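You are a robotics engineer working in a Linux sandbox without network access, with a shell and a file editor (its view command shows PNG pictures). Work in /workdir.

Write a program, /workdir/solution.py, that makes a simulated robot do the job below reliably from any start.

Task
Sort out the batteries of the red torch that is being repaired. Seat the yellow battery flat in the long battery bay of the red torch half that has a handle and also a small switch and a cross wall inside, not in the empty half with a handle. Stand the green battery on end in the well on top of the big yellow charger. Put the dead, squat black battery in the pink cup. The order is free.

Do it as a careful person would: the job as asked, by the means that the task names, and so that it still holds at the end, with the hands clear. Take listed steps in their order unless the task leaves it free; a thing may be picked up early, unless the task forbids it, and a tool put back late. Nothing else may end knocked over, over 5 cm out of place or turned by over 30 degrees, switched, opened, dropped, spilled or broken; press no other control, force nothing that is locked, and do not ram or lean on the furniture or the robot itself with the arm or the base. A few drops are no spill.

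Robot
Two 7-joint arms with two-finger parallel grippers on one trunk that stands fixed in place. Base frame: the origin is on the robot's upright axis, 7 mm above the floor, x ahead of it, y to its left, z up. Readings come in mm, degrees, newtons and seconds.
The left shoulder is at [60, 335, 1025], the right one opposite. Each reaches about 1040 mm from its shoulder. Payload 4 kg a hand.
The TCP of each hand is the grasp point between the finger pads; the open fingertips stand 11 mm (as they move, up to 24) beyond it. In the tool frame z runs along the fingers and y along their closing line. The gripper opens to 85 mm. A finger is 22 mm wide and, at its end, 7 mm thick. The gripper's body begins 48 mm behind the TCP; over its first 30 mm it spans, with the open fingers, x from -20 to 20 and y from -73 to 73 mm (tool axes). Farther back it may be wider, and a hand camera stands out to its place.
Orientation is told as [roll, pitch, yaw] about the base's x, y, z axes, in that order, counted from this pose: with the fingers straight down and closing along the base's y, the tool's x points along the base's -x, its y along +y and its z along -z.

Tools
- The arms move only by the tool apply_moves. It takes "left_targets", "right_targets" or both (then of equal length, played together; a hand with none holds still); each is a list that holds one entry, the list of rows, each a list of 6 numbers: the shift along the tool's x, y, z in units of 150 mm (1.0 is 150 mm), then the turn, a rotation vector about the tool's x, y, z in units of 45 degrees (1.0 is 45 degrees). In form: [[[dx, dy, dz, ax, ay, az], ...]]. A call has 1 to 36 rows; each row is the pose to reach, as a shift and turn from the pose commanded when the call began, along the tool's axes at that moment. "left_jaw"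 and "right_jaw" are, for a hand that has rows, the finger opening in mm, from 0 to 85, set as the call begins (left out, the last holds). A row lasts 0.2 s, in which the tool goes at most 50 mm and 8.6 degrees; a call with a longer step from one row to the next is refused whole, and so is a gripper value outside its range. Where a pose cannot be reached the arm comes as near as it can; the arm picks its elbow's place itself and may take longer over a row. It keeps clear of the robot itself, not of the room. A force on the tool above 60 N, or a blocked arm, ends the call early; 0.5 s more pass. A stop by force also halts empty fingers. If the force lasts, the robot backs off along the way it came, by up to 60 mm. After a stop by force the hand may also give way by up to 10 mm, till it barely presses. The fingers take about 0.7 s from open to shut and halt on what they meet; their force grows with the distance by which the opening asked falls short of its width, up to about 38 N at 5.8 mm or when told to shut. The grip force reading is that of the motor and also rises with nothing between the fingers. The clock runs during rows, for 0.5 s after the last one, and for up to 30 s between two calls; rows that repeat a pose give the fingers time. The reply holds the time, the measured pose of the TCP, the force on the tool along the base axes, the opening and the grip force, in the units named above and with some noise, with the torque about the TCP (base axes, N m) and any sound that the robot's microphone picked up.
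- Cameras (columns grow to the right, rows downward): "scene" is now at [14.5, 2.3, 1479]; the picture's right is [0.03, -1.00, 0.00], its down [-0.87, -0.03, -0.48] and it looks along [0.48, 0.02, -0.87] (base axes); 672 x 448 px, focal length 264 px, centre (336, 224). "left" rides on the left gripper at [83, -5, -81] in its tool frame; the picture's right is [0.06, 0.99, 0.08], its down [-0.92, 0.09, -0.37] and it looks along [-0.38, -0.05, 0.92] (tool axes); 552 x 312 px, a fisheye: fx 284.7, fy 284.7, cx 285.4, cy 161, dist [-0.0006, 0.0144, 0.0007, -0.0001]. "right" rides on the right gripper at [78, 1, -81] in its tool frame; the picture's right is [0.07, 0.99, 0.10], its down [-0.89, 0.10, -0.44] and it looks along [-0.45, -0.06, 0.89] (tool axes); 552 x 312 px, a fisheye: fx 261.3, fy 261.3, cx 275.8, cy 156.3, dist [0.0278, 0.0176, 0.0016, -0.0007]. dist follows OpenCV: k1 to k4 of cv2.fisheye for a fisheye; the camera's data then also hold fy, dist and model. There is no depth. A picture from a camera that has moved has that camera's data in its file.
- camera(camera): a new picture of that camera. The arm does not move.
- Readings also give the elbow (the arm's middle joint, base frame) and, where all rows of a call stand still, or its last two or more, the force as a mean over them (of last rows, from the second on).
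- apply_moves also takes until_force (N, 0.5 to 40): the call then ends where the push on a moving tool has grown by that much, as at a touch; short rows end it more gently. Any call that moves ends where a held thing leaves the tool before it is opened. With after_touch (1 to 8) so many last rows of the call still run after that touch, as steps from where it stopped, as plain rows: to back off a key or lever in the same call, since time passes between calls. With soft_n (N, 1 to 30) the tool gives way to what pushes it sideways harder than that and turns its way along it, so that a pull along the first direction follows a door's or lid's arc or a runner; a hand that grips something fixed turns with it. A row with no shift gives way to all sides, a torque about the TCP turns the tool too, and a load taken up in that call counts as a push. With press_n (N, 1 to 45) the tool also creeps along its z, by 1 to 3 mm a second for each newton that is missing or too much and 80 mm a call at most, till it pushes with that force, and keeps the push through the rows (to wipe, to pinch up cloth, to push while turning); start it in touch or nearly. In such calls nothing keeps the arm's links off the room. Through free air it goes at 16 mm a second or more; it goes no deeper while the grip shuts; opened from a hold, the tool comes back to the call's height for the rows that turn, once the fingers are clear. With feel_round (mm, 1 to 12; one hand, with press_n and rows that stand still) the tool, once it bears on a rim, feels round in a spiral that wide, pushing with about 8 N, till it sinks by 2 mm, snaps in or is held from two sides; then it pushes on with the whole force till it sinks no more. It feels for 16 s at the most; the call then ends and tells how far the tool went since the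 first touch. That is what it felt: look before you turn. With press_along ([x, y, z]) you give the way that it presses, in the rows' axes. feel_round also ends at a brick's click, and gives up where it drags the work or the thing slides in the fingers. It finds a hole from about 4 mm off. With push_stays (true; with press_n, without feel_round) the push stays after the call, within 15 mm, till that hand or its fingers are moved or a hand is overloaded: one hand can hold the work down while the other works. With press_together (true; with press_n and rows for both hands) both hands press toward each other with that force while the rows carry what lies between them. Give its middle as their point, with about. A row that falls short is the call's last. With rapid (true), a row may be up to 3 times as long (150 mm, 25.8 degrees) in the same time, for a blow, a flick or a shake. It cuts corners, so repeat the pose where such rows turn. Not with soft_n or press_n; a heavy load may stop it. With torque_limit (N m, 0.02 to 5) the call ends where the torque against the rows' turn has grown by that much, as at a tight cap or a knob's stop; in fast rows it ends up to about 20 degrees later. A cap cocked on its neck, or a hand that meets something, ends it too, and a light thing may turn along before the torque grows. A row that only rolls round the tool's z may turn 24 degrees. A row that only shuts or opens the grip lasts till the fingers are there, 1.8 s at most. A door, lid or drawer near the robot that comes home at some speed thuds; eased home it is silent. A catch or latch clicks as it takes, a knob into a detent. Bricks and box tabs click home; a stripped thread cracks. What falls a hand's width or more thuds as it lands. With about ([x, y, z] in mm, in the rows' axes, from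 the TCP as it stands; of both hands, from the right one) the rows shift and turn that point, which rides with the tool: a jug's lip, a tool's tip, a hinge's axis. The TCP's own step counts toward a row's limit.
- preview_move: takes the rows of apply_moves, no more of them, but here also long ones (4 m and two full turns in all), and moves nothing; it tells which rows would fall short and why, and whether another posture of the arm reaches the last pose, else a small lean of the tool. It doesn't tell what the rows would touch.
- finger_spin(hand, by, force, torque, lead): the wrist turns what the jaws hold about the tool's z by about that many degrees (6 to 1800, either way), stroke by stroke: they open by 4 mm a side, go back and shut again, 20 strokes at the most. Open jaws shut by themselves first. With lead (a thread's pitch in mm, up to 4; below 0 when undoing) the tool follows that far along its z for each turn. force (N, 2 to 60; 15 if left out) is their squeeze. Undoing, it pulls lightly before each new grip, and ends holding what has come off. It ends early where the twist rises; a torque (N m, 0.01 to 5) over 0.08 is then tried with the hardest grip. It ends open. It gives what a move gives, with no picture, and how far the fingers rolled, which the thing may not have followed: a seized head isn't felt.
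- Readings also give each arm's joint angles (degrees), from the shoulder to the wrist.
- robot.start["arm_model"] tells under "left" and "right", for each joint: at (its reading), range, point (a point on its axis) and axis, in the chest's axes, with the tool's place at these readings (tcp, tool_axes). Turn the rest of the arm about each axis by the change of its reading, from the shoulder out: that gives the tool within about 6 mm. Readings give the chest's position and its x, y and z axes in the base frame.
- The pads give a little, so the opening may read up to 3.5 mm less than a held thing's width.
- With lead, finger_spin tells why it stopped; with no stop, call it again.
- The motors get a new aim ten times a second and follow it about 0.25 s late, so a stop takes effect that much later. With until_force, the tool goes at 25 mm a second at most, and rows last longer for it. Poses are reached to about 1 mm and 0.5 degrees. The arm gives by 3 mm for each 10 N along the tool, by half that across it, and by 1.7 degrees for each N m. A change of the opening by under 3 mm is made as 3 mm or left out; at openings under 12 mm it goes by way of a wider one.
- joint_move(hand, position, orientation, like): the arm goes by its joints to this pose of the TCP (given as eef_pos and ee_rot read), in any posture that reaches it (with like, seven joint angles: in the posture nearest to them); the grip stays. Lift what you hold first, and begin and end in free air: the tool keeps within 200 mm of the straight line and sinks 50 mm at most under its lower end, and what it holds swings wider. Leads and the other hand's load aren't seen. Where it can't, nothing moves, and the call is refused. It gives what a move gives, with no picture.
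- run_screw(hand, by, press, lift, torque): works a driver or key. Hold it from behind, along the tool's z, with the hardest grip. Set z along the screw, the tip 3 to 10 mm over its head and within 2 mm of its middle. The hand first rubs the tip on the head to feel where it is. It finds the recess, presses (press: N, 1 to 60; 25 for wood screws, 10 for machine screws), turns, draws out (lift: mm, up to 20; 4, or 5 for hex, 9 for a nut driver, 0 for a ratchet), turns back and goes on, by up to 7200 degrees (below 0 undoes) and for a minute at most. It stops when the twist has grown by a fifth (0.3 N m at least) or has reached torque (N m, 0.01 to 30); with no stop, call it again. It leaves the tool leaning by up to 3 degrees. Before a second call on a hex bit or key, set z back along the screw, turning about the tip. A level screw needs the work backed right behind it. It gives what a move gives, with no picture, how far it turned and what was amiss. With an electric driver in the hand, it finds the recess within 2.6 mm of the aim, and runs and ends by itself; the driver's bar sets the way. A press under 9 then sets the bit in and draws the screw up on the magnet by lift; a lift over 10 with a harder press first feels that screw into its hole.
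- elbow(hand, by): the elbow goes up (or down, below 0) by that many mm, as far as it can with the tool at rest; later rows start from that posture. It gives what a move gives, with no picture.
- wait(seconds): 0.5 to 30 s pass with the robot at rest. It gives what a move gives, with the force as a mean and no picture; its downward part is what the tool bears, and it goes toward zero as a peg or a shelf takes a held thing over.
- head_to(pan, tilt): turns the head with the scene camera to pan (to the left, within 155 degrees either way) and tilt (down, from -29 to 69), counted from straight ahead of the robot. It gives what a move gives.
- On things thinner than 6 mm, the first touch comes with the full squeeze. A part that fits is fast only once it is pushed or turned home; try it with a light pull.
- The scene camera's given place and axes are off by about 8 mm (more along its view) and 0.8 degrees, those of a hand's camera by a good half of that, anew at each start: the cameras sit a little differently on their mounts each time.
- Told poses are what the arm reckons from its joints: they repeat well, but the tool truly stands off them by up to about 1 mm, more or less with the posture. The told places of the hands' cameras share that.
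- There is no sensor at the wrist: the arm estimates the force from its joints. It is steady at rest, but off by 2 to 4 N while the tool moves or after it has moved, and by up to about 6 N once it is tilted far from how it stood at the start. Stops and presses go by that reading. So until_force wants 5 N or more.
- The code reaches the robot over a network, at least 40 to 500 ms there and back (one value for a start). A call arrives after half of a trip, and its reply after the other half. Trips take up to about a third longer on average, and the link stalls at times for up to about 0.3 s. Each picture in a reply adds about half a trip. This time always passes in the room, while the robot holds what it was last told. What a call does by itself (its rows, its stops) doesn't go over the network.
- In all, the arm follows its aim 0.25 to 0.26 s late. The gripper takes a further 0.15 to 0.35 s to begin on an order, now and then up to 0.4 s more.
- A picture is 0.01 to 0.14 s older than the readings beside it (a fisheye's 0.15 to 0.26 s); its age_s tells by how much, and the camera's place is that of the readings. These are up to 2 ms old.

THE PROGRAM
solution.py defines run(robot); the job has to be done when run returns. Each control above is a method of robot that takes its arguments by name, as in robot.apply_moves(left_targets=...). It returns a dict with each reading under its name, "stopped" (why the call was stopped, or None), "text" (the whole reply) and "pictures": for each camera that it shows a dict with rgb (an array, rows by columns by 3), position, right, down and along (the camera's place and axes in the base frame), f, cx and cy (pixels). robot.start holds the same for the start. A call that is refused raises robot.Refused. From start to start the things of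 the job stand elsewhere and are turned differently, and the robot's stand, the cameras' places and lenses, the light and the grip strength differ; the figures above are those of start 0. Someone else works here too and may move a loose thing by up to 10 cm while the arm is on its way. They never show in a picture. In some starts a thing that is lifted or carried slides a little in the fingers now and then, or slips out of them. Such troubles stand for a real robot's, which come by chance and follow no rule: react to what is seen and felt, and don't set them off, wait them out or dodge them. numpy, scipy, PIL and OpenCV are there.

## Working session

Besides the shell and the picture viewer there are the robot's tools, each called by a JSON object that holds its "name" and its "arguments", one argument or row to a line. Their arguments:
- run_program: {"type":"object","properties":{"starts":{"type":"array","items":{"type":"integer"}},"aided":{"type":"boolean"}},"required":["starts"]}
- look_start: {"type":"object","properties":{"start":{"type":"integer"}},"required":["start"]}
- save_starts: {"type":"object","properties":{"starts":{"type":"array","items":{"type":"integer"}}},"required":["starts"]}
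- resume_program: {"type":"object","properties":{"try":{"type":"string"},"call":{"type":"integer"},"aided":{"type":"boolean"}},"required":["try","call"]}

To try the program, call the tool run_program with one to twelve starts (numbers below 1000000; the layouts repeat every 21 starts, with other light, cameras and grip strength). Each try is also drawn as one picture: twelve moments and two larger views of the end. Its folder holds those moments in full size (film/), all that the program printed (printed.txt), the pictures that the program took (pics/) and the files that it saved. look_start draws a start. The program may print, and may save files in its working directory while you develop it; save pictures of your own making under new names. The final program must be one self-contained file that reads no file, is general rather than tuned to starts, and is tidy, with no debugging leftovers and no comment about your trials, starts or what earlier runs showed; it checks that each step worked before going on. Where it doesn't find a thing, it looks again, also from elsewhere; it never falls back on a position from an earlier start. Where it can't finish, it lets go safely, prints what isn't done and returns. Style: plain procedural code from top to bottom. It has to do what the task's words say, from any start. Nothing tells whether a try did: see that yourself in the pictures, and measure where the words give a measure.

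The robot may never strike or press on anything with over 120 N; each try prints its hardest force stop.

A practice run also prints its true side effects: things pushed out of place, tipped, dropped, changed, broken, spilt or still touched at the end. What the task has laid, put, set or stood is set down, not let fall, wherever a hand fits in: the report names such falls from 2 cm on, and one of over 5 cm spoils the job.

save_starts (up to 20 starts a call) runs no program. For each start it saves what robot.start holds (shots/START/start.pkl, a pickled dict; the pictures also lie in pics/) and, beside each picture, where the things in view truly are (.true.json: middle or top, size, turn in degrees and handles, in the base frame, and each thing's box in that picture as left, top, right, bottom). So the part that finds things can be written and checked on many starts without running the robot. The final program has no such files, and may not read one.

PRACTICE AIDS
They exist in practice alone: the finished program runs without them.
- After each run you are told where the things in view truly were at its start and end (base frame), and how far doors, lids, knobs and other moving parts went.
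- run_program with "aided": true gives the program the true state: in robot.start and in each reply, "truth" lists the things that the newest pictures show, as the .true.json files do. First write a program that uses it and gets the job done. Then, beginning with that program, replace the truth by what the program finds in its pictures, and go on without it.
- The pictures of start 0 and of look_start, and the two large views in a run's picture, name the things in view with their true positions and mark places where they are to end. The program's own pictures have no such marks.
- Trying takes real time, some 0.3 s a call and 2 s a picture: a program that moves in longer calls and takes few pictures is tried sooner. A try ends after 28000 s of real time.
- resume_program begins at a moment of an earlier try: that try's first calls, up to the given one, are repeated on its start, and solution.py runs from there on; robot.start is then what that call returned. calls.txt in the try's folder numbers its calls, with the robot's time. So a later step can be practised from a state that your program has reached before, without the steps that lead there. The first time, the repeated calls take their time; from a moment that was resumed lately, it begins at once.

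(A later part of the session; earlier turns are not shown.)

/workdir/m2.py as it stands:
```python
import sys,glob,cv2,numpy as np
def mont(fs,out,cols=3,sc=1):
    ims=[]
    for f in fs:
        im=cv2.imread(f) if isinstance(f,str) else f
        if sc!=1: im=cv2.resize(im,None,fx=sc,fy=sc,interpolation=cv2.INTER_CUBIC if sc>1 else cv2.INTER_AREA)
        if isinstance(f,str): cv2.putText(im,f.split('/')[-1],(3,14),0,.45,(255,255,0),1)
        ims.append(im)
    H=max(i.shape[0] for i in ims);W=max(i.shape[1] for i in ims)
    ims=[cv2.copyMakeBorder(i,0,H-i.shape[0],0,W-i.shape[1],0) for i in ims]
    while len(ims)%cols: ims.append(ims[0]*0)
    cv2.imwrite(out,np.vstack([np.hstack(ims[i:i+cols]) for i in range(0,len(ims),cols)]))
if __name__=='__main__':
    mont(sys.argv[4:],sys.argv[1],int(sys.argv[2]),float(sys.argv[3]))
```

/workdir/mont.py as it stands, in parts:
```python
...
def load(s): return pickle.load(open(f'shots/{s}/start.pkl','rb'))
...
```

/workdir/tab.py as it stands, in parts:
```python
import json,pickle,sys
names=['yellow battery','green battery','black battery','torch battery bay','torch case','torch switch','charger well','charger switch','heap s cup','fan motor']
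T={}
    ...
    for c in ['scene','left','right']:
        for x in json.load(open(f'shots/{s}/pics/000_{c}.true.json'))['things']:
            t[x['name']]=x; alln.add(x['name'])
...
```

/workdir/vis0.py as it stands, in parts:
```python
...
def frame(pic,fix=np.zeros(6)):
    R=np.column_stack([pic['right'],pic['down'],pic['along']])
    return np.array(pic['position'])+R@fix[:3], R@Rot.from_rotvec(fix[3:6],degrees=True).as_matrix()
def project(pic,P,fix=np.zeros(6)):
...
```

View /workdir/v/a.png

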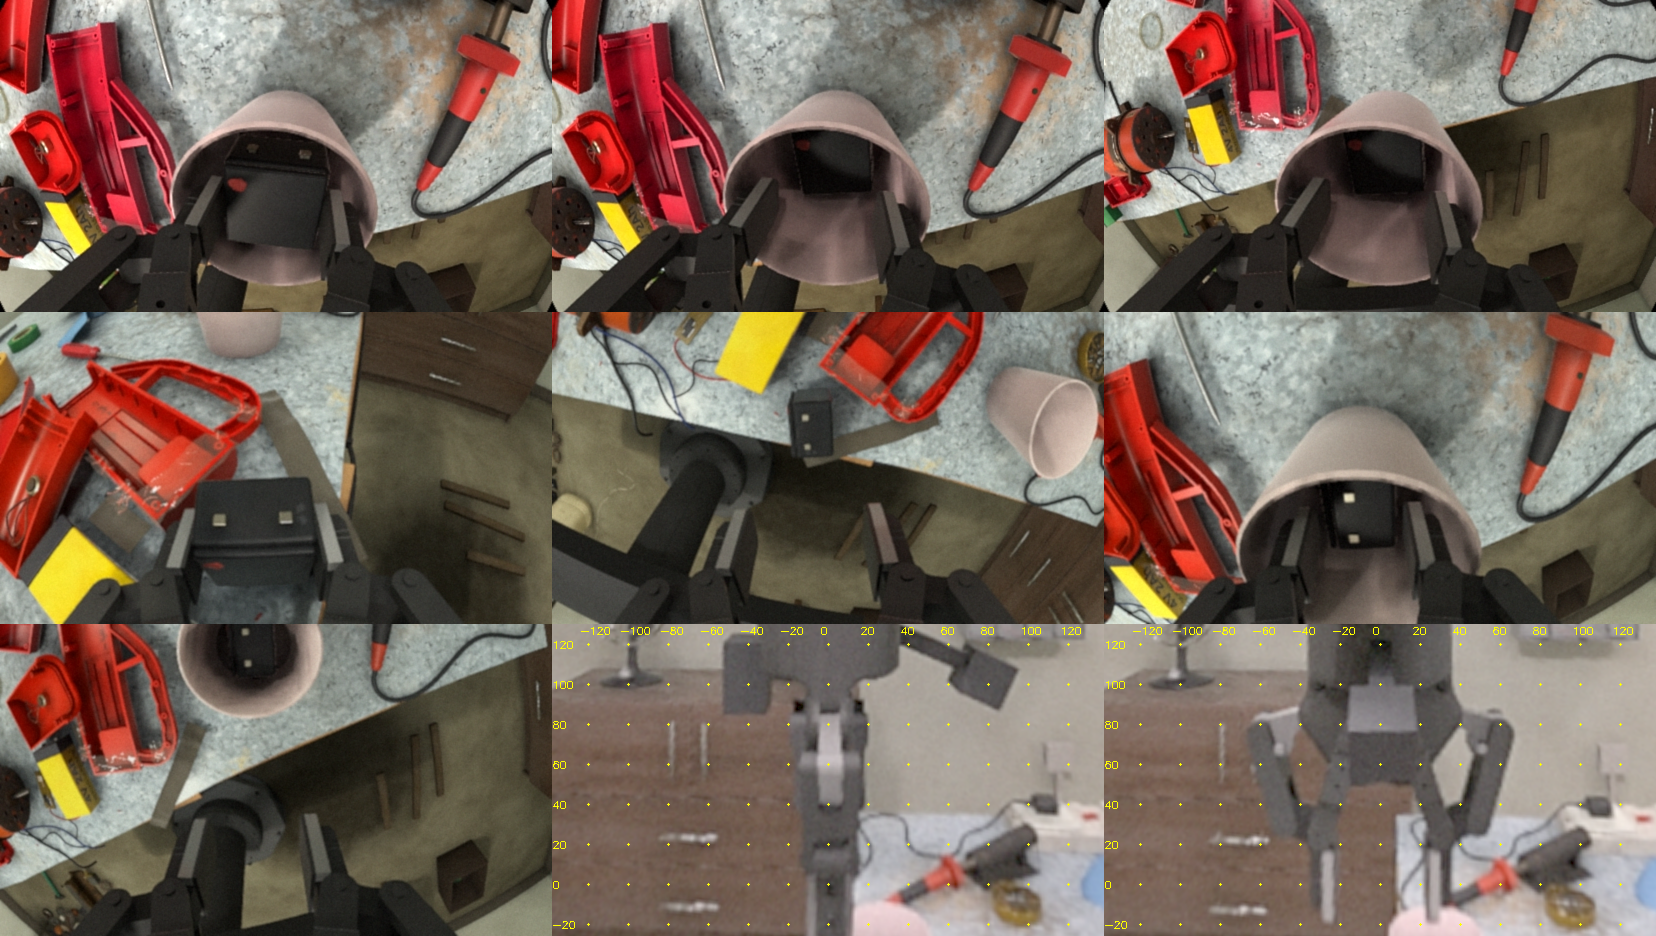

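```bash
cd /workdir; mkdir -p src; cat > src/a_vision.py <<'E'
"""Sorts the torch batteries: green into the charger, black into the cup, yellow into the torch.

Lengths are in mm, angles in degrees, and poses are 4 x 4 matrices in the base frame.
"""
import itertools

import cv2
import numpy as np
from scipy.optimize import least_squares
from scipy.spatial.transform import Rotation

inv, norm = np.linalg.inv, np.linalg.norm


# ---------------------------------------------------------------- geometry

def shift(x=0.0, y=0.0, z=0.0):
    pose = np.eye(4)
    pose[:3, 3] = x, y, z
    return pose


def turn(axes, angles):
    pose = np.eye(4)
    pose[:3, :3] = Rotation.from_euler(axes, angles, degrees=True).as_matrix()
    return pose


def carry(pose, points):
    return np.asarray(points, float) @ pose[:3, :3].T + pose[:3, 3]


def wrap(angle):
    return (angle + 180) % 360 - 180


def heading(vector):
    return np.degrees(np.arctan2(vector[1], vector[0]))


def rotvec(pose):
    return Rotation.from_matrix(pose[:3, :3]).as_rotvec(degrees=True)


def apart(a, b):
    """Distance and angle between two poses."""
    return norm(a[:3, 3] - b[:3, 3]), norm(rotvec(inv(a) @ b))


def corners(low, high):
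    return np.array(list(itertools.product(*zip(low, high))), float)


# ---------------------------------------------------------------- shapes of the things
# An edge sample is a row: point, normal of its face, outward direction, and whether the
# colour changes there even when the edge is not part of the outline.

def line_edges(a, b, face, out, marked=False):
    a, b = np.array(a, float), np.array(b, float)
    length = norm(b - a)
    steps = np.linspace(2.5 / length, 1 - 2.5 / length, max(2, int(length / 3)))
    return [[*(a + s * (b - a)), *face, *out, marked] for s in steps]


def rim_edges(points, z, marked=False):
    """Edges along a level line that has the material on its left."""
    edges = []
    for a, b in zip(points, points[1:]):
        way = np.subtract(b, a) / norm(np.subtract(b, a))
        edges += line_edges([*a, z], [*b, z], [0, 0, 1], [way[1], -way[0], 0], marked)
    return edges


def box_edges(low, high, capped=False):
    """Edges of a box; a capped one goes on in another colour beyond its +x face."""
    edges, bounds, unit = [], {-1: low, 1: high}, np.eye(3)
    for (i, j, k), s, t in itertools.product(itertools.permutations(range(3)), (-1, 1), (-1, 1)):
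        if capped and (i, s) == (0, 1):
            continue
        base = unit[i] * bounds[s][i] + unit[j] * bounds[t][j]
        edges += line_edges(base + unit[k] * low[k], base + unit[k] * high[k],
                            s * unit[i], t * unit[j], capped and (j, t) == (0, 1))
    return edges


def circle(radius, z):
    angles = np.radians(np.arange(0, 360, 6))
    return np.column_stack([radius * np.cos(angles), radius * np.sin(angles), 0 * angles + z])


def prism(points, low, high):
    return np.array([[x, y, z] for x, y in points for z in (low, high)], float)


def battery_shape(colour, half, low, high, capped):
    """x runs toward the terminals, y along the width, z through the thickness."""
    rests = [shift(z=half[2]), shift(z=half[1]) @ turn("x", 90), shift(z=half[0]) @ turn("y", -90)]
    return {"colour": colour, "half": np.array(half), "rests": rests, "capped": capped,
            "solids": [corners(low, high)], "edges": np.array(box_edges(low, high, capped)),
            "bounds": (-np.array(half), np.array(half)), "level": 25, "span": half[0] + 8}


def torch_shape():
    """The origin lies under the middle of the bay; x runs toward the cross wall."""
    outer = [(75, 32.5), (52, 52), (34, 63.5), (18, 69), (-10, 71.5), (-42, 73.5), (-58, 69),
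             (-68, 58), (-71, 44), (-69, 29)]
    inner = [(60, 29), (46, 43), (34, 53), (18, 58), (-10, 60), (-42, 61), (-52, 59),
             (-57, 53), (-58, 44), (-56, 29)]
    handle = [prism(outer[i:i + 2] + inner[i:i + 2], 20, 26) for i in range(len(outer) - 1)]
    shell = np.vstack([corners((-74, -28.5, 10), (101, 28.5, 26)), corners((-66, -18, 0), (101, 18, 0))])
    strut = prism([(24, 28), (29.5, 28), (34, 55), (29, 55)], 24, 26)
    edges = rim_edges([(110, 28.5), (76, 28.5)], 26) + rim_edges(outer, 26)
    edges += rim_edges([(-74, 28.5), (-74, -28.5), (76, -28.5)], 26)
    edges += rim_edges([(97, -28.5), (112, -28.5)], 26)
    edges += rim_edges([(29, 54), (24, 28.5), (-52, 28.5)], 26)
    edges += rim_edges([(54, 28.5), (29.5, 28.5), (33, 48)], 26)
    return {"colour": "red", "rests": [np.eye(4)], "solids": [shell, strut] + handle,
            "edges": np.array(edges), "bounds": ((-74, -33, 0), (116, 74, 26)), "level": 22, "span": 120}


def charger_shape():
    """The origin lies under the middle of the well; x runs along the well's short side."""
    low, high = (-80, -90, 0), (70, 40, 75)
    well = [(-18, -25), (-18, 25), (18, 25), (18, -25), (-18, -25)]
    edges = [e for e in box_edges(low, high) if e[2] > 5] + rim_edges(well, 75, True)
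    return {"colour": "yellow", "rests": [np.eye(4)], "solids": [corners(low, high)],
            "edges": np.array(edges), "bounds": (low, (70, 40, 84)), "level": 60, "span": 135}


def cup_shape():
    edges = [[*p, 0, 0, 1, p[0] / 45, p[1] / 45, -0.1, False] for p in circle(45, 90)]
    return {"colour": "pink", "rests": [np.eye(4)], "solids": [np.vstack([circle(45, 90), circle(35, 0)])],
            "edges": np.array(edges), "bounds": ((-45, -45, 0), (45, 45, 90)), "level": 60, "span": 65}


SHAPES = {
    "green battery": battery_shape("green", (47.5, 22, 15), (-47.5, -21.6, -14.6), (31.5, 21.6, 14.6), True),
    "yellow battery": battery_shape("yellow", (47.5, 22, 15), (-47.5, -21.6, -14.6), (31.5, 21.6, 14.6), True),
    "black battery": battery_shape("black", (25, 23.5, 17), (-25, -23, -16.5), (21, 23, 16.5), False),
    "torch": torch_shape(), "charger": charger_shape(), "cup": cup_shape()}


def fingertip(opening):
    """How far the fingertips stand beyond the TCP at this opening."""
    return np.sqrt(57.5 ** 2 - (opening / 2 - 5.7) ** 2) - 33


# ---------------------------------------------------------------- pictures

def camera_frame(pic, fix=None):
    """Place and axes of the camera, with the error of its mounting taken out."""
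    fix = pic["fix"] if fix is None else fix
    axes = np.column_stack([pic["right"], pic["down"], pic["along"]])
    return pic["position"] + axes @ fix[:3], axes @ cv2.Rodrigues(np.radians(fix[3:]))[0]


def lens(pic, angle):
    return np.polyval([*pic["dist"][::-1], 1], angle ** 2)


def project(pic, points):
    place, axes = camera_frame(pic)
    seen = (np.asarray(points, float) - place) @ axes
    if "dist" in pic:
        off = np.hypot(seen[..., 0], seen[..., 1]) + 1e-9
        angle = np.minimum(np.arctan2(off, seen[..., 2]), 1.6)
        factor = angle * lens(pic, angle) / off
    else:
        factor = 1 / np.maximum(seen[..., 2], 1)
    focal = pic["f"], pic.get("fy", pic["f"])
    return seen[..., :2] * factor[..., None] * focal + (pic["cx"] - 0.5, pic["cy"] - 0.5)


def resample(image, pixels, outside=0.0):
    pixels = pixels.astype(np.float32)
    return cv2.remap(image, pixels[..., 0], pixels[..., 1], cv2.INTER_LINEAR, borderValue=outside)


def plan_grid(centre, z, reach, cell):
    """A level square of points; columns run along x and rows along y."""
    steps = np.arange(-int(reach / cell), int(reach / cell) + 1) * cell
    x, y = np.meshgrid(centre[0] + steps, centre[1] + steps)
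    return np.stack([x, y, np.full(x.shape, z)], -1)


def onto_level(place, ways, z):
    return place + ways * ((z - place[2]) / np.minimum(ways[..., 2], -1e-3))[..., None]


def paint(image, pixels, value):
    hull = cv2.convexHull(np.round(np.clip(pixels, -4000, 4000) * 16).astype(np.int32))
    cv2.fillConvexPoly(image, hull, value, shift=4)


def ramp(value, zero, one):
    return np.clip((value - zero) / (one - zero), 0, 1)


def develop(raw, fix, tool=None, opening=None):
    """A picture, white-balanced on the bench, with a mask of what the fingers leave visible."""
    pic = dict(raw, fix=fix, position=np.array(raw["position"], float))
    rgb = np.asarray(raw["rgb"], np.float32)
    soft = cv2.GaussianBlur(rgb, (0, 0), 2)[::3, ::3].reshape(-1, 3) + 1
    pale = soft[soft.min(1) >= np.percentile(soft.min(1), 85)]
    white = np.median(pale / pale.mean(1, keepdims=True), 0) * np.median(pale.mean(1))
    pic["rgb"] = (rgb / white).astype(np.float32)
    pic["open"] = np.ones(rgb.shape[:2], np.float32)
    if tool is not None:
        tip, pad = fingertip(opening), opening / 2
        parts = [((-13, pad - 2, tip - 40), (13, pad + 10, tip + 2)), ((-20, pad - 8, -45), (20, pad + 36, tip - 37)),
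                 ((-20, pad + 10, -70), (20, 76, -35)), ((-20, 0, -60), (20, 45, -46))]
        for side, (low, high) in itertools.product((-1, 1), parts):
            paint(pic["open"], project(pic, carry(tool, corners(low, high) * (1, side, 1))), 0)
    return pic


def likeness(pic, colour):
    """For each pixel, from 0 to 1, how much it has this colour."""
    if colour not in pic:
        rgb = cv2.GaussianBlur(pic["rgb"], (0, 0), 1.0 if colour in ("pink", "bench") else 0.5)
        hue, sat, value = cv2.split(cv2.cvtColor(rgb, cv2.COLOR_RGB2HSV))
        if colour == "yellow":
            like = ramp(abs(wrap(hue - 53)), 22, 15) * ramp(sat, 0.3, 0.5) * ramp(sat * value, 0.17, 0.3)
        elif colour == "green":
            like = ramp(abs(wrap(hue - 138)), 48, 35) * ramp(sat, 0.14, 0.28) * ramp(sat * value, 0.03, 0.07)
        elif colour == "red":
            like = ramp(abs(wrap(hue + 4)), 28, 19) * ramp(sat, 0.28, 0.48) * ramp(sat * value, 0.1, 0.2)
        elif colour == "pink":
            like = (ramp(abs(wrap(hue + 5)), 45, 30) * ramp(sat, 0.05, 0.1) * ramp(sat, 0.5, 0.38)
                    * ramp(value, 0.1, 0.25))
        elif colour == "black":
            like = ramp(value, 0.55, 0.38) * ramp(sat * value, 0.1, 0.05)
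        else:
            like = ramp(sat, 0.3, 0.2) * ramp(value, 0.35, 0.5)
        pic[colour] = like.astype(np.float32)
    return pic[colour]


def mean_at(pics, image_of, points):
    """Mean of a quantity over points of the room, as far as the pictures show them."""
    total, count = 0.0, 0.0
    for pic in pics:
        pixels = project(pic, points)[None]
        shown = resample(pic["open"], pixels)
        total += (resample(image_of(pic), pixels) * shown).sum()
        count += shown.sum()
    return total / count if count > 0.2 * len(points) else np.nan


def colour_at(pics, colour, points):
    return mean_at(pics, lambda pic: likeness(pic, colour), points)


def brightness_at(pics, points):
    return mean_at(pics, lambda pic: pic["rgb"].max(2), points)


def patch(pose, low, high):
    return carry(pose, list(itertools.product(*[np.unique(np.linspace(a, b, 7)) for a, b in zip(low, high)])))


# ---------------------------------------------------------------- camera calibration

def bench_texture(pic, grid, blur):
    pixels = project(pic, grid)
    grey = resample(pic["rgb"].mean(2), pixels)
    bare = resample(likeness(pic, "bench") * pic["open"], pixels) > 0.4
    return cv2.GaussianBlur(grey, (0, 0), blur) - cv2.GaussianBlur(grey, (0, 0), 4), bare.astype(np.uint8)


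def bench_matches(a, b, z, search):
    """Rays, in each camera's axes, to speckles of the bench that both pictures show."""
    frames = camera_frame(a), camera_frame(b)
    grid = plan_grid(np.mean([onto_level(p, axes[:, 2], z) for p, axes in frames], 0), z, 280, 1.2)
    (first, bare_a), (second, bare_b) = bench_texture(a, grid, 0.8), bench_texture(b, grid, 0.8)
    bare = cv2.erode(bare_a & bare_b, np.ones((25, 25), np.uint8))
    size, far, pairs = 11, 11 + search, []
    for r, c in itertools.product(range(far, len(grid) - far, 11), repeat=2):
        if not bare[r, c]:
            continue
        score = cv2.matchTemplate(second[r - far:r + far + 1, c - far:c + far + 1],
                                  first[r - size:r + size + 1, c - size:c + size + 1], cv2.TM_CCOEFF_NORMED)
        _, best, _, (x, y) = cv2.minMaxLoc(score)
        if best > 0.6 and min(x, y) > 0 and max(x, y) < 2 * search:
            dx, dy = peak_offset(*score[y, x - 1:x + 2]), peak_offset(*score[y - 1:y + 2, x])
            pairs.append([grid[r, c], grid[r, c] + 1.2 * np.array([x + dx - search, y + dy - search, 0])])
    pairs = np.reshape(pairs, (-1, 2, 3))
    return [(pairs[:, i] - place) @ axes for i, (place, axes) in enumerate(frames)]


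def peak_offset(before, peak, after):
    return np.clip(0.5 * (before - after) / np.minimum(before + after - 2 * peak, -1e-9), -1, 1)


def rough_bench_height(pairs):
    """The level at which pairs of pictures, taken side by side, agree best."""
    def agreement(z):
        total = 0.0
        for a, b in pairs:
            place, axes = camera_frame(a)
            grid = plan_grid(onto_level(place, axes[:, 2], z), z, 200, 2.5)
            (first, bare_a), (second, bare_b) = bench_texture(a, grid, 0.8), bench_texture(b, grid, 0.8)
            bare = cv2.erode(bare_a & bare_b, np.ones((9, 9), np.uint8)) > 0
            total += np.sum(np.sign(first[bare] * second[bare])) / (bare.sum() + 1000)
        return total
    return max(np.arange(690.0, 831.0, 4.0), key=agreement)


def solve_mounts(views, z):
    """Sets each hand camera's mounting error so that its views of the bench agree.

    Returns the height of the bench and the least number of good matches of a camera.
    """
    fixes = [pics[0]["fix"] for pics in views]
    for search in (20, 6, 3):
        matches = [(k, a, b, *bench_matches(a, b, z, search))
                   for k, pics in enumerate(views) for a, b in itertools.combinations(pics, 2)]

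        def gaps(x):
            found = []
            for k, a, b, rays_a, rays_b in matches:
                (pa, axes_a), (pb, axes_b) = (camera_frame(pic, x[6 * k:6 * k + 6]) for pic in (a, b))
                found.append(onto_level(pa, rays_a @ axes_a.T, x[-1]) - onto_level(pb, rays_b @ axes_b.T, x[-1]))
            return np.vstack(found)[:, :2]

        spread = np.tile([10, 10, 10, 1, 1, 1], len(views))
        x = least_squares(lambda x: np.r_[gaps(x).ravel(), x[:-1] / spread], np.r_[np.ravel(fixes), z],
                          loss="soft_l1" if search > 10 else "cauchy", f_scale=0.6, max_nfev=60).x
        for k, fix in enumerate(fixes):
            fix[:] = x[6 * k:6 * k + 6]
        z = x[-1]
    owner = np.concatenate([np.full(len(m[3]), m[0]) for m in matches])
    return z, np.bincount(owner[norm(gaps(x), axis=1) < 1], minlength=len(views)).min()


# ---------------------------------------------------------------- finding things in pictures

def outline_matches(pic, name, bench, centre, reach, count=4):
    """Resting poses near the centre at which the thing's outline covers its colour, best first."""
    shape = SHAPES[name]
    z, cell = bench + shape["level"], 3.0 if shape["span"] > 100 else 2.0
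    size, slack = int(1.25 * shape["span"] / cell) + 12, int(0.45 * shape["span"] / cell)
    border = size + slack
    grid = plan_grid(centre, z, reach + border * cell, cell)
    pixels = project(pic, grid)
    shown = resample(pic["open"], pixels)
    plan = resample(likeness(pic, shape["colour"]), pixels) * shown + 0.3 * (1 - shown)
    width = min(0.4 * shape["span"], 25 if name == "torch" else 60) / cell
    blobs = cv2.GaussianBlur(plan, (0, 0), width) - cv2.GaussianBlur(plan, (0, 0), 1.8 * width)
    blobs = blobs[border:-border, border:-border].copy()
    place, middle = camera_frame(pic)[0], shape["solids"][0].mean(0)
    found = []
    for _ in range(count):
        _, strength, _, (c, r) = cv2.minMaxLoc(blobs)
        if strength < 0.05:
            break
        cv2.circle(blobs, (c, r), int(1.6 * slack), 0, -1)
        seed, window = grid[r + border, c + border], plan[r:r + 2 * border + 1, c:c + 2 * border + 1]
        for rest in shape["rests"]:
            tried = []
            for yaw in range(0, {"cup": 1, "torch": 360}.get(name, 180), 6):
                pose = turn("z", yaw) @ rest
                pose = shift(*(seed - carry(pose, middle))[:2], bench) @ pose
                inside = np.zeros((4 * size + 2, 4 * size + 2), np.float32)
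                for solid in shape["solids"]:
                    flat = onto_level(place, carry(pose, solid) - place, z) - seed
                    paint(inside, 2 * (flat[:, :2] / cell + size) + 0.5, 1)
                inside = cv2.resize(inside, None, fx=0.5, fy=0.5, interpolation=cv2.INTER_AREA) ** 2
                around = cv2.dilate(inside, np.ones((3, 3), np.uint8), iterations=4) - inside
                score = cv2.matchTemplate(window, inside / inside.sum() - around / around.sum(), cv2.TM_CCORR)
                _, best, _, (x, y) = cv2.minMaxLoc(score)
                tried.append((best, shift((x - slack) * cell, (y - slack) * cell) @ pose))
            found.append(max(tried, key=lambda entry: entry[0]))
    return sorted(found, key=lambda entry: -entry[0])


def edge_points(pic, name, pose, scale, search, above):
    """Looks across each visible edge of the thing for the place where its colour ends."""
    shape = SHAPES[name]
    edges = shape["edges"]
    points, face, out = carry(pose, edges[:, :3] * scale), edges[:, 3:6] @ pose[:3, :3].T, edges[:, 6:9] @ pose[:3, :3].T
    view = camera_frame(pic)[0] - points
    view /= norm(view, axis=1, keepdims=True)
    pixels = project(pic, points)
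    keep = ((view * face).sum(1) > 0.25) & (((view * out).sum(1) < 0.01) | (edges[:, 9] > 0)) & (points[:, 2] > above)
    keep &= resample(cv2.erode(pic["open"], np.ones((5, 5), np.uint8), borderValue=0), pixels[None])[0] > 0.99
    if not keep.any():
        return np.zeros((0, 3)), np.zeros((0, 2)), np.zeros((0, 2)), np.zeros(0, bool)
    points, face, out, pixels = points[keep], face[keep], out[keep], pixels[keep]
    along = project(pic, points + np.cross(face, out)) - pixels
    along /= norm(along, axis=1, keepdims=True)
    across = along[:, ::-1] * (1, -1)
    across *= np.sign((across * (project(pic, points + out) - pixels)).sum(1))[:, None]
    steps = np.arange(-search - 3, search + 3.1, 0.5)
    lines = [pixels[:, None] + steps[:, None] * across[:, None] + side * along[:, None] for side in (-1, 0, 1)]
    rgb = np.mean([resample(pic["rgb"], line) for line in lines], 0)
    like = np.mean([resample(likeness(pic, shape["colour"]), line) for line in lines], 0)
    tone = like * rgb.max(2) if name == "charger" else like
    change = norm(rgb[:, 7:-3] + rgb[:, 6:-4] - rgb[:, 4:-6] - rgb[:, 3:-7], axis=2) / 2
    merit = np.sqrt(change) * like[:, :-10] * (0.15 + np.clip(tone[:, :-10] - tone[:, 10:], -0.15, 1))
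    merit = merit[:, 1:-1] * ((change[:, 1:-1] >= change[:, :-2]) & (change[:, 1:-1] > change[:, 2:]))
    rows, best = np.arange(len(pixels)), merit.argmax(1)
    offset = steps[best + 6] + 0.5 * peak_offset(*(change[rows, best + k] for k in range(3)))
    return edges[keep, :3], pixels + offset[:, None] * across, across, merit[rows, best] > 0.05


def fit_edges(pics, name, start, freedom, axes=np.eye(3), scale=1.0, search=8, above=-np.inf):
    """Moves a pose till the thing's edges lie on those in the pictures.

    freedom tells how far it may shift along and turn about the axes, and grow in percent.
    Returns the pose, the scale and the share of the edges that were found in place.
    """
    freedom = np.maximum(freedom, 1e-4)

    def varied(x):
        pose = shift(*(axes @ x[:3])) @ start
        pose[:3, :3] = cv2.Rodrigues(np.radians(axes @ x[3:6]))[0] @ start[:3, :3]
        return pose, scale * (1 + x[6] / 100)

    def misses(x, looks):
        pose, size = varied(x)
        return np.concatenate([((project(pic, carry(pose, points * size)) - pixels) * across).sum(1)
                               for pic, (points, pixels, across, _) in zip(pics, looks)])

    x = np.zeros(7)
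    for reach in (search, max(4, search // 2), 3, 2):
        looks = [edge_points(pic, name, *varied(x), reach, above) for pic in pics]
        good = np.concatenate([look[3] for look in looks])
        if good.sum() < 8:
            return start, scale, 0.0
        for tolerance in np.geomspace(reach / 2, max(0.5, reach / 6), 4):
            miss = misses(x, looks)
            slope = np.column_stack([(misses(x + 0.01 * unit, looks) - miss) / 0.01 for unit in np.eye(7)])
            weighted = slope.T * (good / (1 + (miss / tolerance) ** 2) ** 2)
            x -= np.linalg.solve(weighted @ slope + np.diag(freedom ** -2.0), weighted @ miss + x / freedom ** 2)
    return *varied(x), np.mean(good & (abs(misses(x, looks)) < 1.2))
E
cat > dev.py <<'E'
import sys,pickle,json,glob,time
exec(open('src/a_vision.py').read())
from m2 import mont
np.set_printoptions(suppress=True,precision=2,linewidth=160)
DOWN=np.diag([-1.,1,-1,1])
TN={'green battery':'green battery','yellow battery':'yellow battery','black battery':'black battery','torch':'torch battery bay','charger':'charger well','cup':'heap s cup'}
def draw(pic,name,pose,scale=1,sc=2,im=None,col=(255,255,0)):
    if im is None:
        im=np.clip(pic['rgb']*190*(0.6+0.4*pic['open'][...,None])+(1-pic['open'][...,None])*[0,0,60],0,255).astype('u1')[...,::-1]
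        im=cv2.resize(im,None,fx=sc,fy=sc,interpolation=cv2.INTER_CUBIC)
    if name is None: return im
    P,px,ac,good=edge_points(pic,name,pose,scale,2,-np.inf)
    uv=project(pic,carry(pose,P*scale))
    for u,g,p in zip(uv,good,px):cv2.circle(im,tuple(np.round((u+.5)*sc-.5).astype(int)),1,col if g and norm(p-u)<1.2 else (255,0,255),-1)
    return im
def start_truth(s):
    t={}
    for c in ['scene','left','right']:
        for x in json.load(open(f'shots/{s}/pics/000_{c}.true.json'))['things']:t[x['name']]=x
    return t
E
cat > t4.py <<'E'
exec(open('dev.py').read())
log=pickle.load(open('runs/003_start0/log.pkl','rb'))
st=pickle.load(open('shots/0/start.pkl','rb'))
def C(p):
    T=np.eye(4);T[:3,:3]=np.column_stack([p['right'],p['down'],p['along']]);T[:3,3]=p['position'];return T
V={}
for c in['left','right']:
    fix=np.zeros(6);M=inv(C(st['pictures'][c]))@shift(*st[c+'_eef_pos'])@turn('xyz',st[c+'_ee_rot'])@DOWN
    V[c]=[develop(r['pictures'][c],fix,C(r['pictures'][c])@M,85) for k,r in log if k==c]
t=time.time();print(rough_bench_height([(V['right'][5],V['right'][6])]),time.time()-t)
z,n=solve_mounts([V['left'][:7],V['right'][:7]],757);print(z,n,V['left'][0]['fix'],V['right'][0]['fix'],time.time()-t)
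pickle.dump((V,z),open('V003.pkl','wb'))
T=start_truth(0);ims=[]
for name,c,idx in[('green battery','left',[5,6,7,4]),('torch','left',[0,1,2,3,4]),('charger','left',[8,9,10]),('yellow battery','right',[0,1,2,3,5]),('black battery','right',[0,1,2,3,4,5]),('cup','right',[6,7,8])]:
    tr=T[TN[name]];cen=tr.get('centre',tr.get('top'));print(name,cen,tr['yaw'])
    for i in idx:
        t=time.time();m=outline_matches(V[c][i],name,z,cen,200)
        p,s,q=fit_edges([V[c][i]],name,m[0][1],[10,10,0,0,0,10,3])
        print('  ',i,np.array([x[0] for x in m[:5]]),m[0][1][:3,3],p[:3,3],round(heading(p[:3,0]),1),round(s,3),round(q,2),round(time.time()-t,2))
        if i==idx[1]:ims.append(draw(V[c][i],name,p,s,1.6))
mont(ims,'v/a.png',2)
E
export OMP_NUM_THREADS=1 OPENBLAS_NUM_THREADS=1; python3 t4.py
```

```text
754.0 0.2728443145751953
753.1052274953945 859 [ 7.68  6.21  0.83 -0.44 -0.26 -0.05] [ 4.95  2.24  1.89 -0.68 -0.03 -0.24] 5.775260925292969
green battery [510.0, 346.0, 768.0] 98.0
   5 [0.91 0.8  0.6  0.6  0.55] [509.16 345.96 768.11] [511.3  345.46 768.11] 97.3 0.99 0.94 0.24
   6 [0.81 0.72 0.69 0.67 0.61] [511.16 341.96 768.11] [510.52 345.72 768.11] 97.6 0.981 0.98 0.24
   7 [0.89 0.79 0.61 0.59 0.58] [511.16 345.96 768.11] [511.04 345.38 768.11] 97.4 0.989 0.96 0.24
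   4 [0.87 0.76 0.75 0.68 0.66] [511.16 347.96 768.11] [510.74 346.23 768.11] 97.7 0.992 1.0 0.25
torch [563.0, 192.0, 758.0] -87.0
   0 [0.78 0.77 0.5  0.12] [564.38 189.42 753.11] [564.87 191.54 753.11] -87.7 0.993 0.79 0.27
   1 [0.81 0.78 0.39] [563.   192.5  753.11] [563.71 190.94 753.11] -87.4 1.012 0.95 0.21
   2 [0.79 0.77] [563.   192.5  753.11] [564.16 191.26 753.11] -87.6 1.007 0.85 0.14
   3 [0.79 0.78 0.11] [563.   192.5  753.11] [563.66 190.44 753.11] -87.6 1.011 0.95 0.21
   4 [0.83 0.81 0.17 0.13] [563.   192.5  753.11] [563.93 191.04 753.11] -87.5 1.01 0.92 0.27
charger [560.0, 652.0, 785.0] 67.0
   8 [0.67 0.39 0.34] [561.77 649.48 753.11] [560.58 650.82 753.11] 68.9 0.997 0.93 0.12
   9 [0.75 0.39 0.33 0.19] [560.2  651.74 753.11] [560.37 651.09 753.11] 68.9 0.995 0.93 0.14
   10 [0.83 0.42 0.42] [558.77 649.48 753.11] [559.91 651.34 753.11] 68.9 0.996 0.91 0.11
yellow battery [603.0, -169.0, 768.0] -9.0
   0 [0.9  0.67 0.64 0.64 0.61] [ 589.17 -167.34  768.11] [ 586.97 -166.28  768.11] 170.4 1.001 1.0 0.24
   1 [0.92 0.75 0.64 0.63 0.6 ] [ 587.17 -167.34  768.11] [ 587.12 -166.25  768.11] 170.4 0.993 1.0 0.24
   2 [0.9  0.8  0.63 0.61 0.6 ] [ 587.17 -165.34  768.11] [ 586.91 -166.27  768.11] 170.5 0.995 1.0 0.24
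   3 [0.63 0.54 0.54 0.5  0.44] [ 589.17 -175.34  775.11] [ 588.83 -173.3   775.11] 170.3 1.007 0.85 0.24
   5 [0.92 0.7  0.69 0.68 0.63] [ 587.17 -165.34  768.11] [ 588.14 -166.54  768.11] 170.5 0.999 0.98 0.23
black battery [550.0, -230.0, 770.0] -98.0
   0 [0.83 0.72 0.72 0.64 0.64] [ 550.42 -228.04  770.11] [ 551.77 -227.15  770.11] 81.4 1.0 0.7 0.17
   1 [0.79 0.79 0.77 0.73 0.73] [ 552.   -226.    778.11] [ 552.81 -225.62  778.11] -80.6 1.027 0.6 0.16
   2 [0.83 0.75 0.75 0.73 0.62] [ 550.21 -228.01  770.11] [ 548.99 -227.42  770.11] 81.6 0.982 0.92 0.16
   3 [0.73 0.73 0.68 0.55 0.55] [ 554.04 -229.58  776.61] [ 552.05 -229.61  776.61] 171.9 1.025 0.76 0.17
   4 [0.75 0.67 0.67 0.53 0.53] [ 552.42 -230.04  770.11] [ 549.38 -228.33  770.11] 81.6 0.976 0.93 0.16
   5 [0.8  0.71 0.71 0.51 0.5 ] [ 552.21 -228.01  770.11] [ 550.54 -227.81  770.11] 81.5 0.991 0.96 0.16
cup [632.0, -421.0, 757.0] -99.0
   6 [0.91 0.36 0.29 0.26] [ 634.   -421.    753.11] [ 632.48 -420.17  753.11] 0.0 0.997 0.98 0.03
   7 [0.7  0.55 0.37 0.2 ] [ 632.   -421.    753.11] [ 632.12 -420.36  753.11] 0.0 1.002 0.98 0.03
   8 [0.69 0.68 0.33 0.23] [ 634.   -423.    753.11] [ 632.35 -420.84  753.11] 0.0 1.004 1.0 0.03
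```

View /workdir/v/a.png

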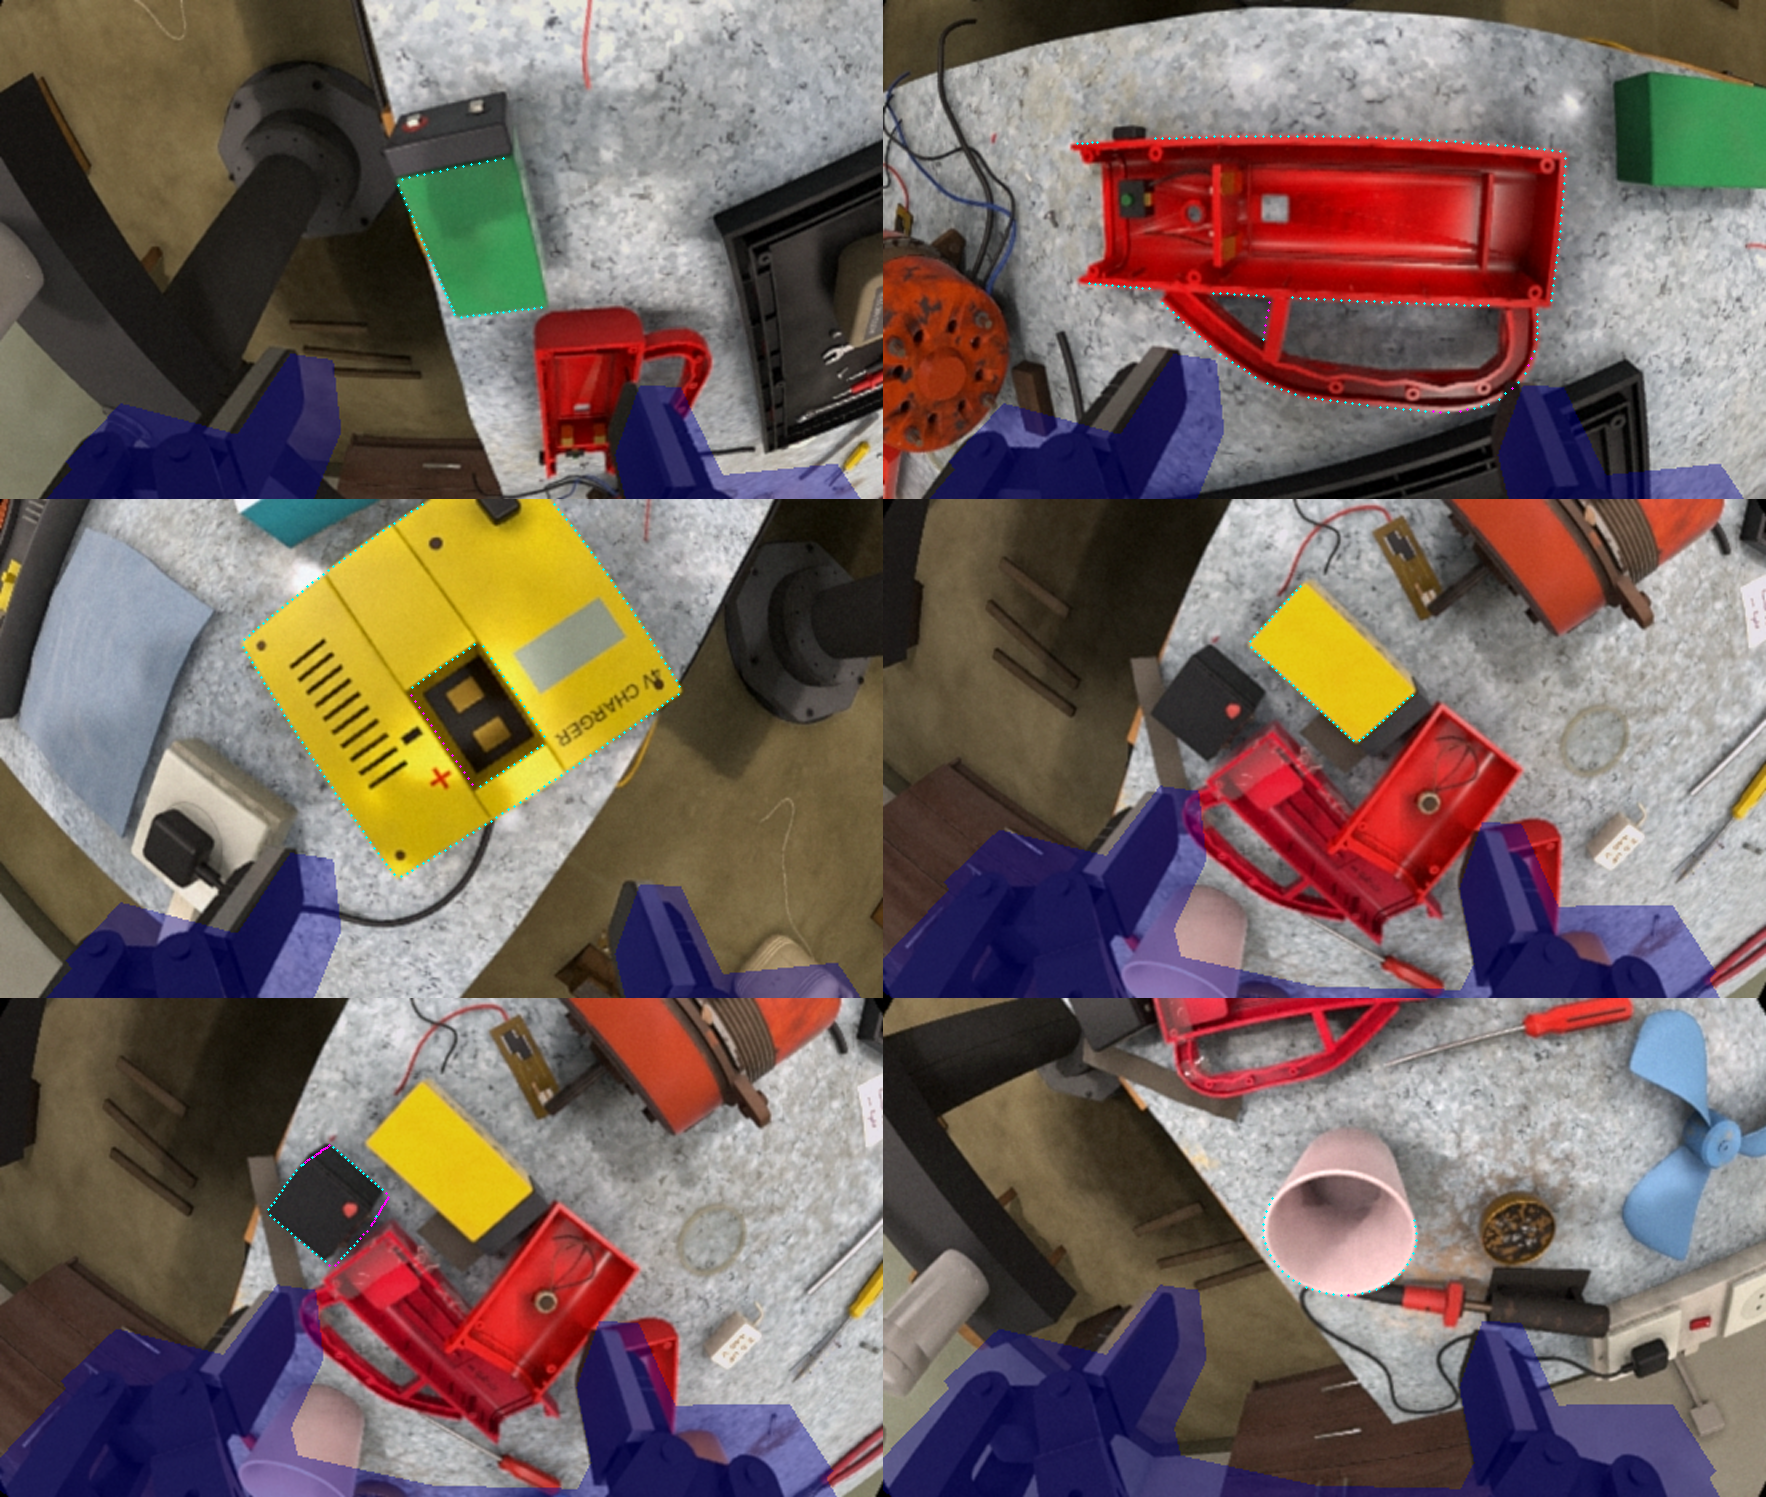

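```bash
cd /workdir; cat > t5.py <<'E'
exec(open('dev.py').read())
V,z=pickle.load(open('V003.pkl','rb'))
def dims(name,pics,pose):
    pose,s,q=fit_edges(pics,name,pose,[5,5,0,0,0,5,0])
    E=SHAPES[name]['edges'];lo,hi=E[:,:3].min(0),E[:,:3].max(0)
    looks=[edge_points(p,name,pose,1,3,-1e9) for p in pics]
    def res(x):
        o=[]
        for p,(P,px,ac,g) in zip(pics,looks):
            Q=x[:3]+(P-lo)/(hi-lo)*(x[3:6]-x[:3])
            o.append((((project(p,carry(pose,Q))-px)*ac).sum(1)+x[6])[g])
        return np.r_[np.concatenate(o),(x[:6]-np.r_[lo,hi])*.2,x[6]*w]
    for w in(.1,1000):
        x=least_squares(res,np.r_[lo,hi,0],loss='soft_l1',f_scale=.3).x
        print(name,pose[:3,3],x,x[3:6]-x[:3],np.median(abs(res(x))))
dims('green battery',V['left'][:9],shift(510.5,345.5,z+15)@turn('z',97.5))
dims('yellow battery',V['right'][:7],shift(603,-169,z+15)@turn('z',-9.5))
dims('black battery',V['right'][:7],shift(550,-230,z+17)@turn('z',-8.5))
dims('charger',V['left'][7:],shift(560,651,z)@turn('z',69))
T=shift(563,192,0)@turn('z',93)
for i,u in[(1,46.5),(4,45.5),(2,42.7),(3,42.3)]:
    c=carry(inv(T),camera_frame(V['left'][i])[0]);print(c,[round(c[0]+(u-c[0])*(c[2]-z-h)/(c[2]-779.4),1) for h in(10,12,14,16,18)])
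E
export OMP_NUM_THREADS=1 OPENBLAS_NUM_THREADS=1; python3 t5.py
```

```text
green battery [510.8  346.47 768.11] [-47.54 -21.39 -14.06  30.17  21.4   14.23   0.29] [77.72 42.79 28.29] 0.21441465776624072
green battery [510.8  346.47 768.11] [-47.74 -21.59 -14.23  30.44  21.58  14.35   0.  ] [78.18 43.17 28.58] 0.24481441014292868
yellow battery [ 602.99 -169.    768.11] [-47.25 -21.51 -13.38  31.17  21.63  13.73   0.17] [78.42 43.15 27.11] 0.11607742806408955
yellow battery [ 602.99 -169.    768.11] [-47.39 -21.65 -13.6   31.33  21.8   13.72   0.  ] [78.72 43.45 27.32] 0.12360534023157733
black battery [ 551.74 -229.46  770.11] [-25.6  -23.58 -15.91  19.83  22.09  15.03  -0.25] [45.42 45.66 30.94] 0.25055362173755047
black battery [ 551.74 -229.46  770.11] [-25.43 -23.4  -15.66  19.62  21.89  14.88  -0.  ] [45.05 45.29 30.54] 0.24853324609505856
charger [560.51 651.53 753.11] [-80.1  -89.91   5.39  69.45  40.1   74.74  -0.21] [149.56 130.01  69.35] 0.36340487291994067
charger [560.51 651.53 753.11] [-79.97 -89.79   5.41  69.3   40.02  74.66  -0.  ] [149.27 129.81  69.25] 0.37665831073807615
[  4.83  21.   935.15] [np.float64(50.9), np.float64(50.3), np.float64(49.8), np.float64(49.3), np.float64(48.7)]
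[ -8.38 -85.19 925.55] [np.float64(51.5), np.float64(50.8), np.float64(50.0), np.float64(49.3), np.float64(48.6)]
[-43.37  31.84 939.49] [np.float64(51.5), np.float64(50.4), np.float64(49.3), np.float64(48.2), np.float64(47.2)]
[-50.23 -21.46 938.92] [np.float64(51.8), np.float64(50.6), np.float64(49.4), np.float64(48.3), np.float64(47.1)]
```

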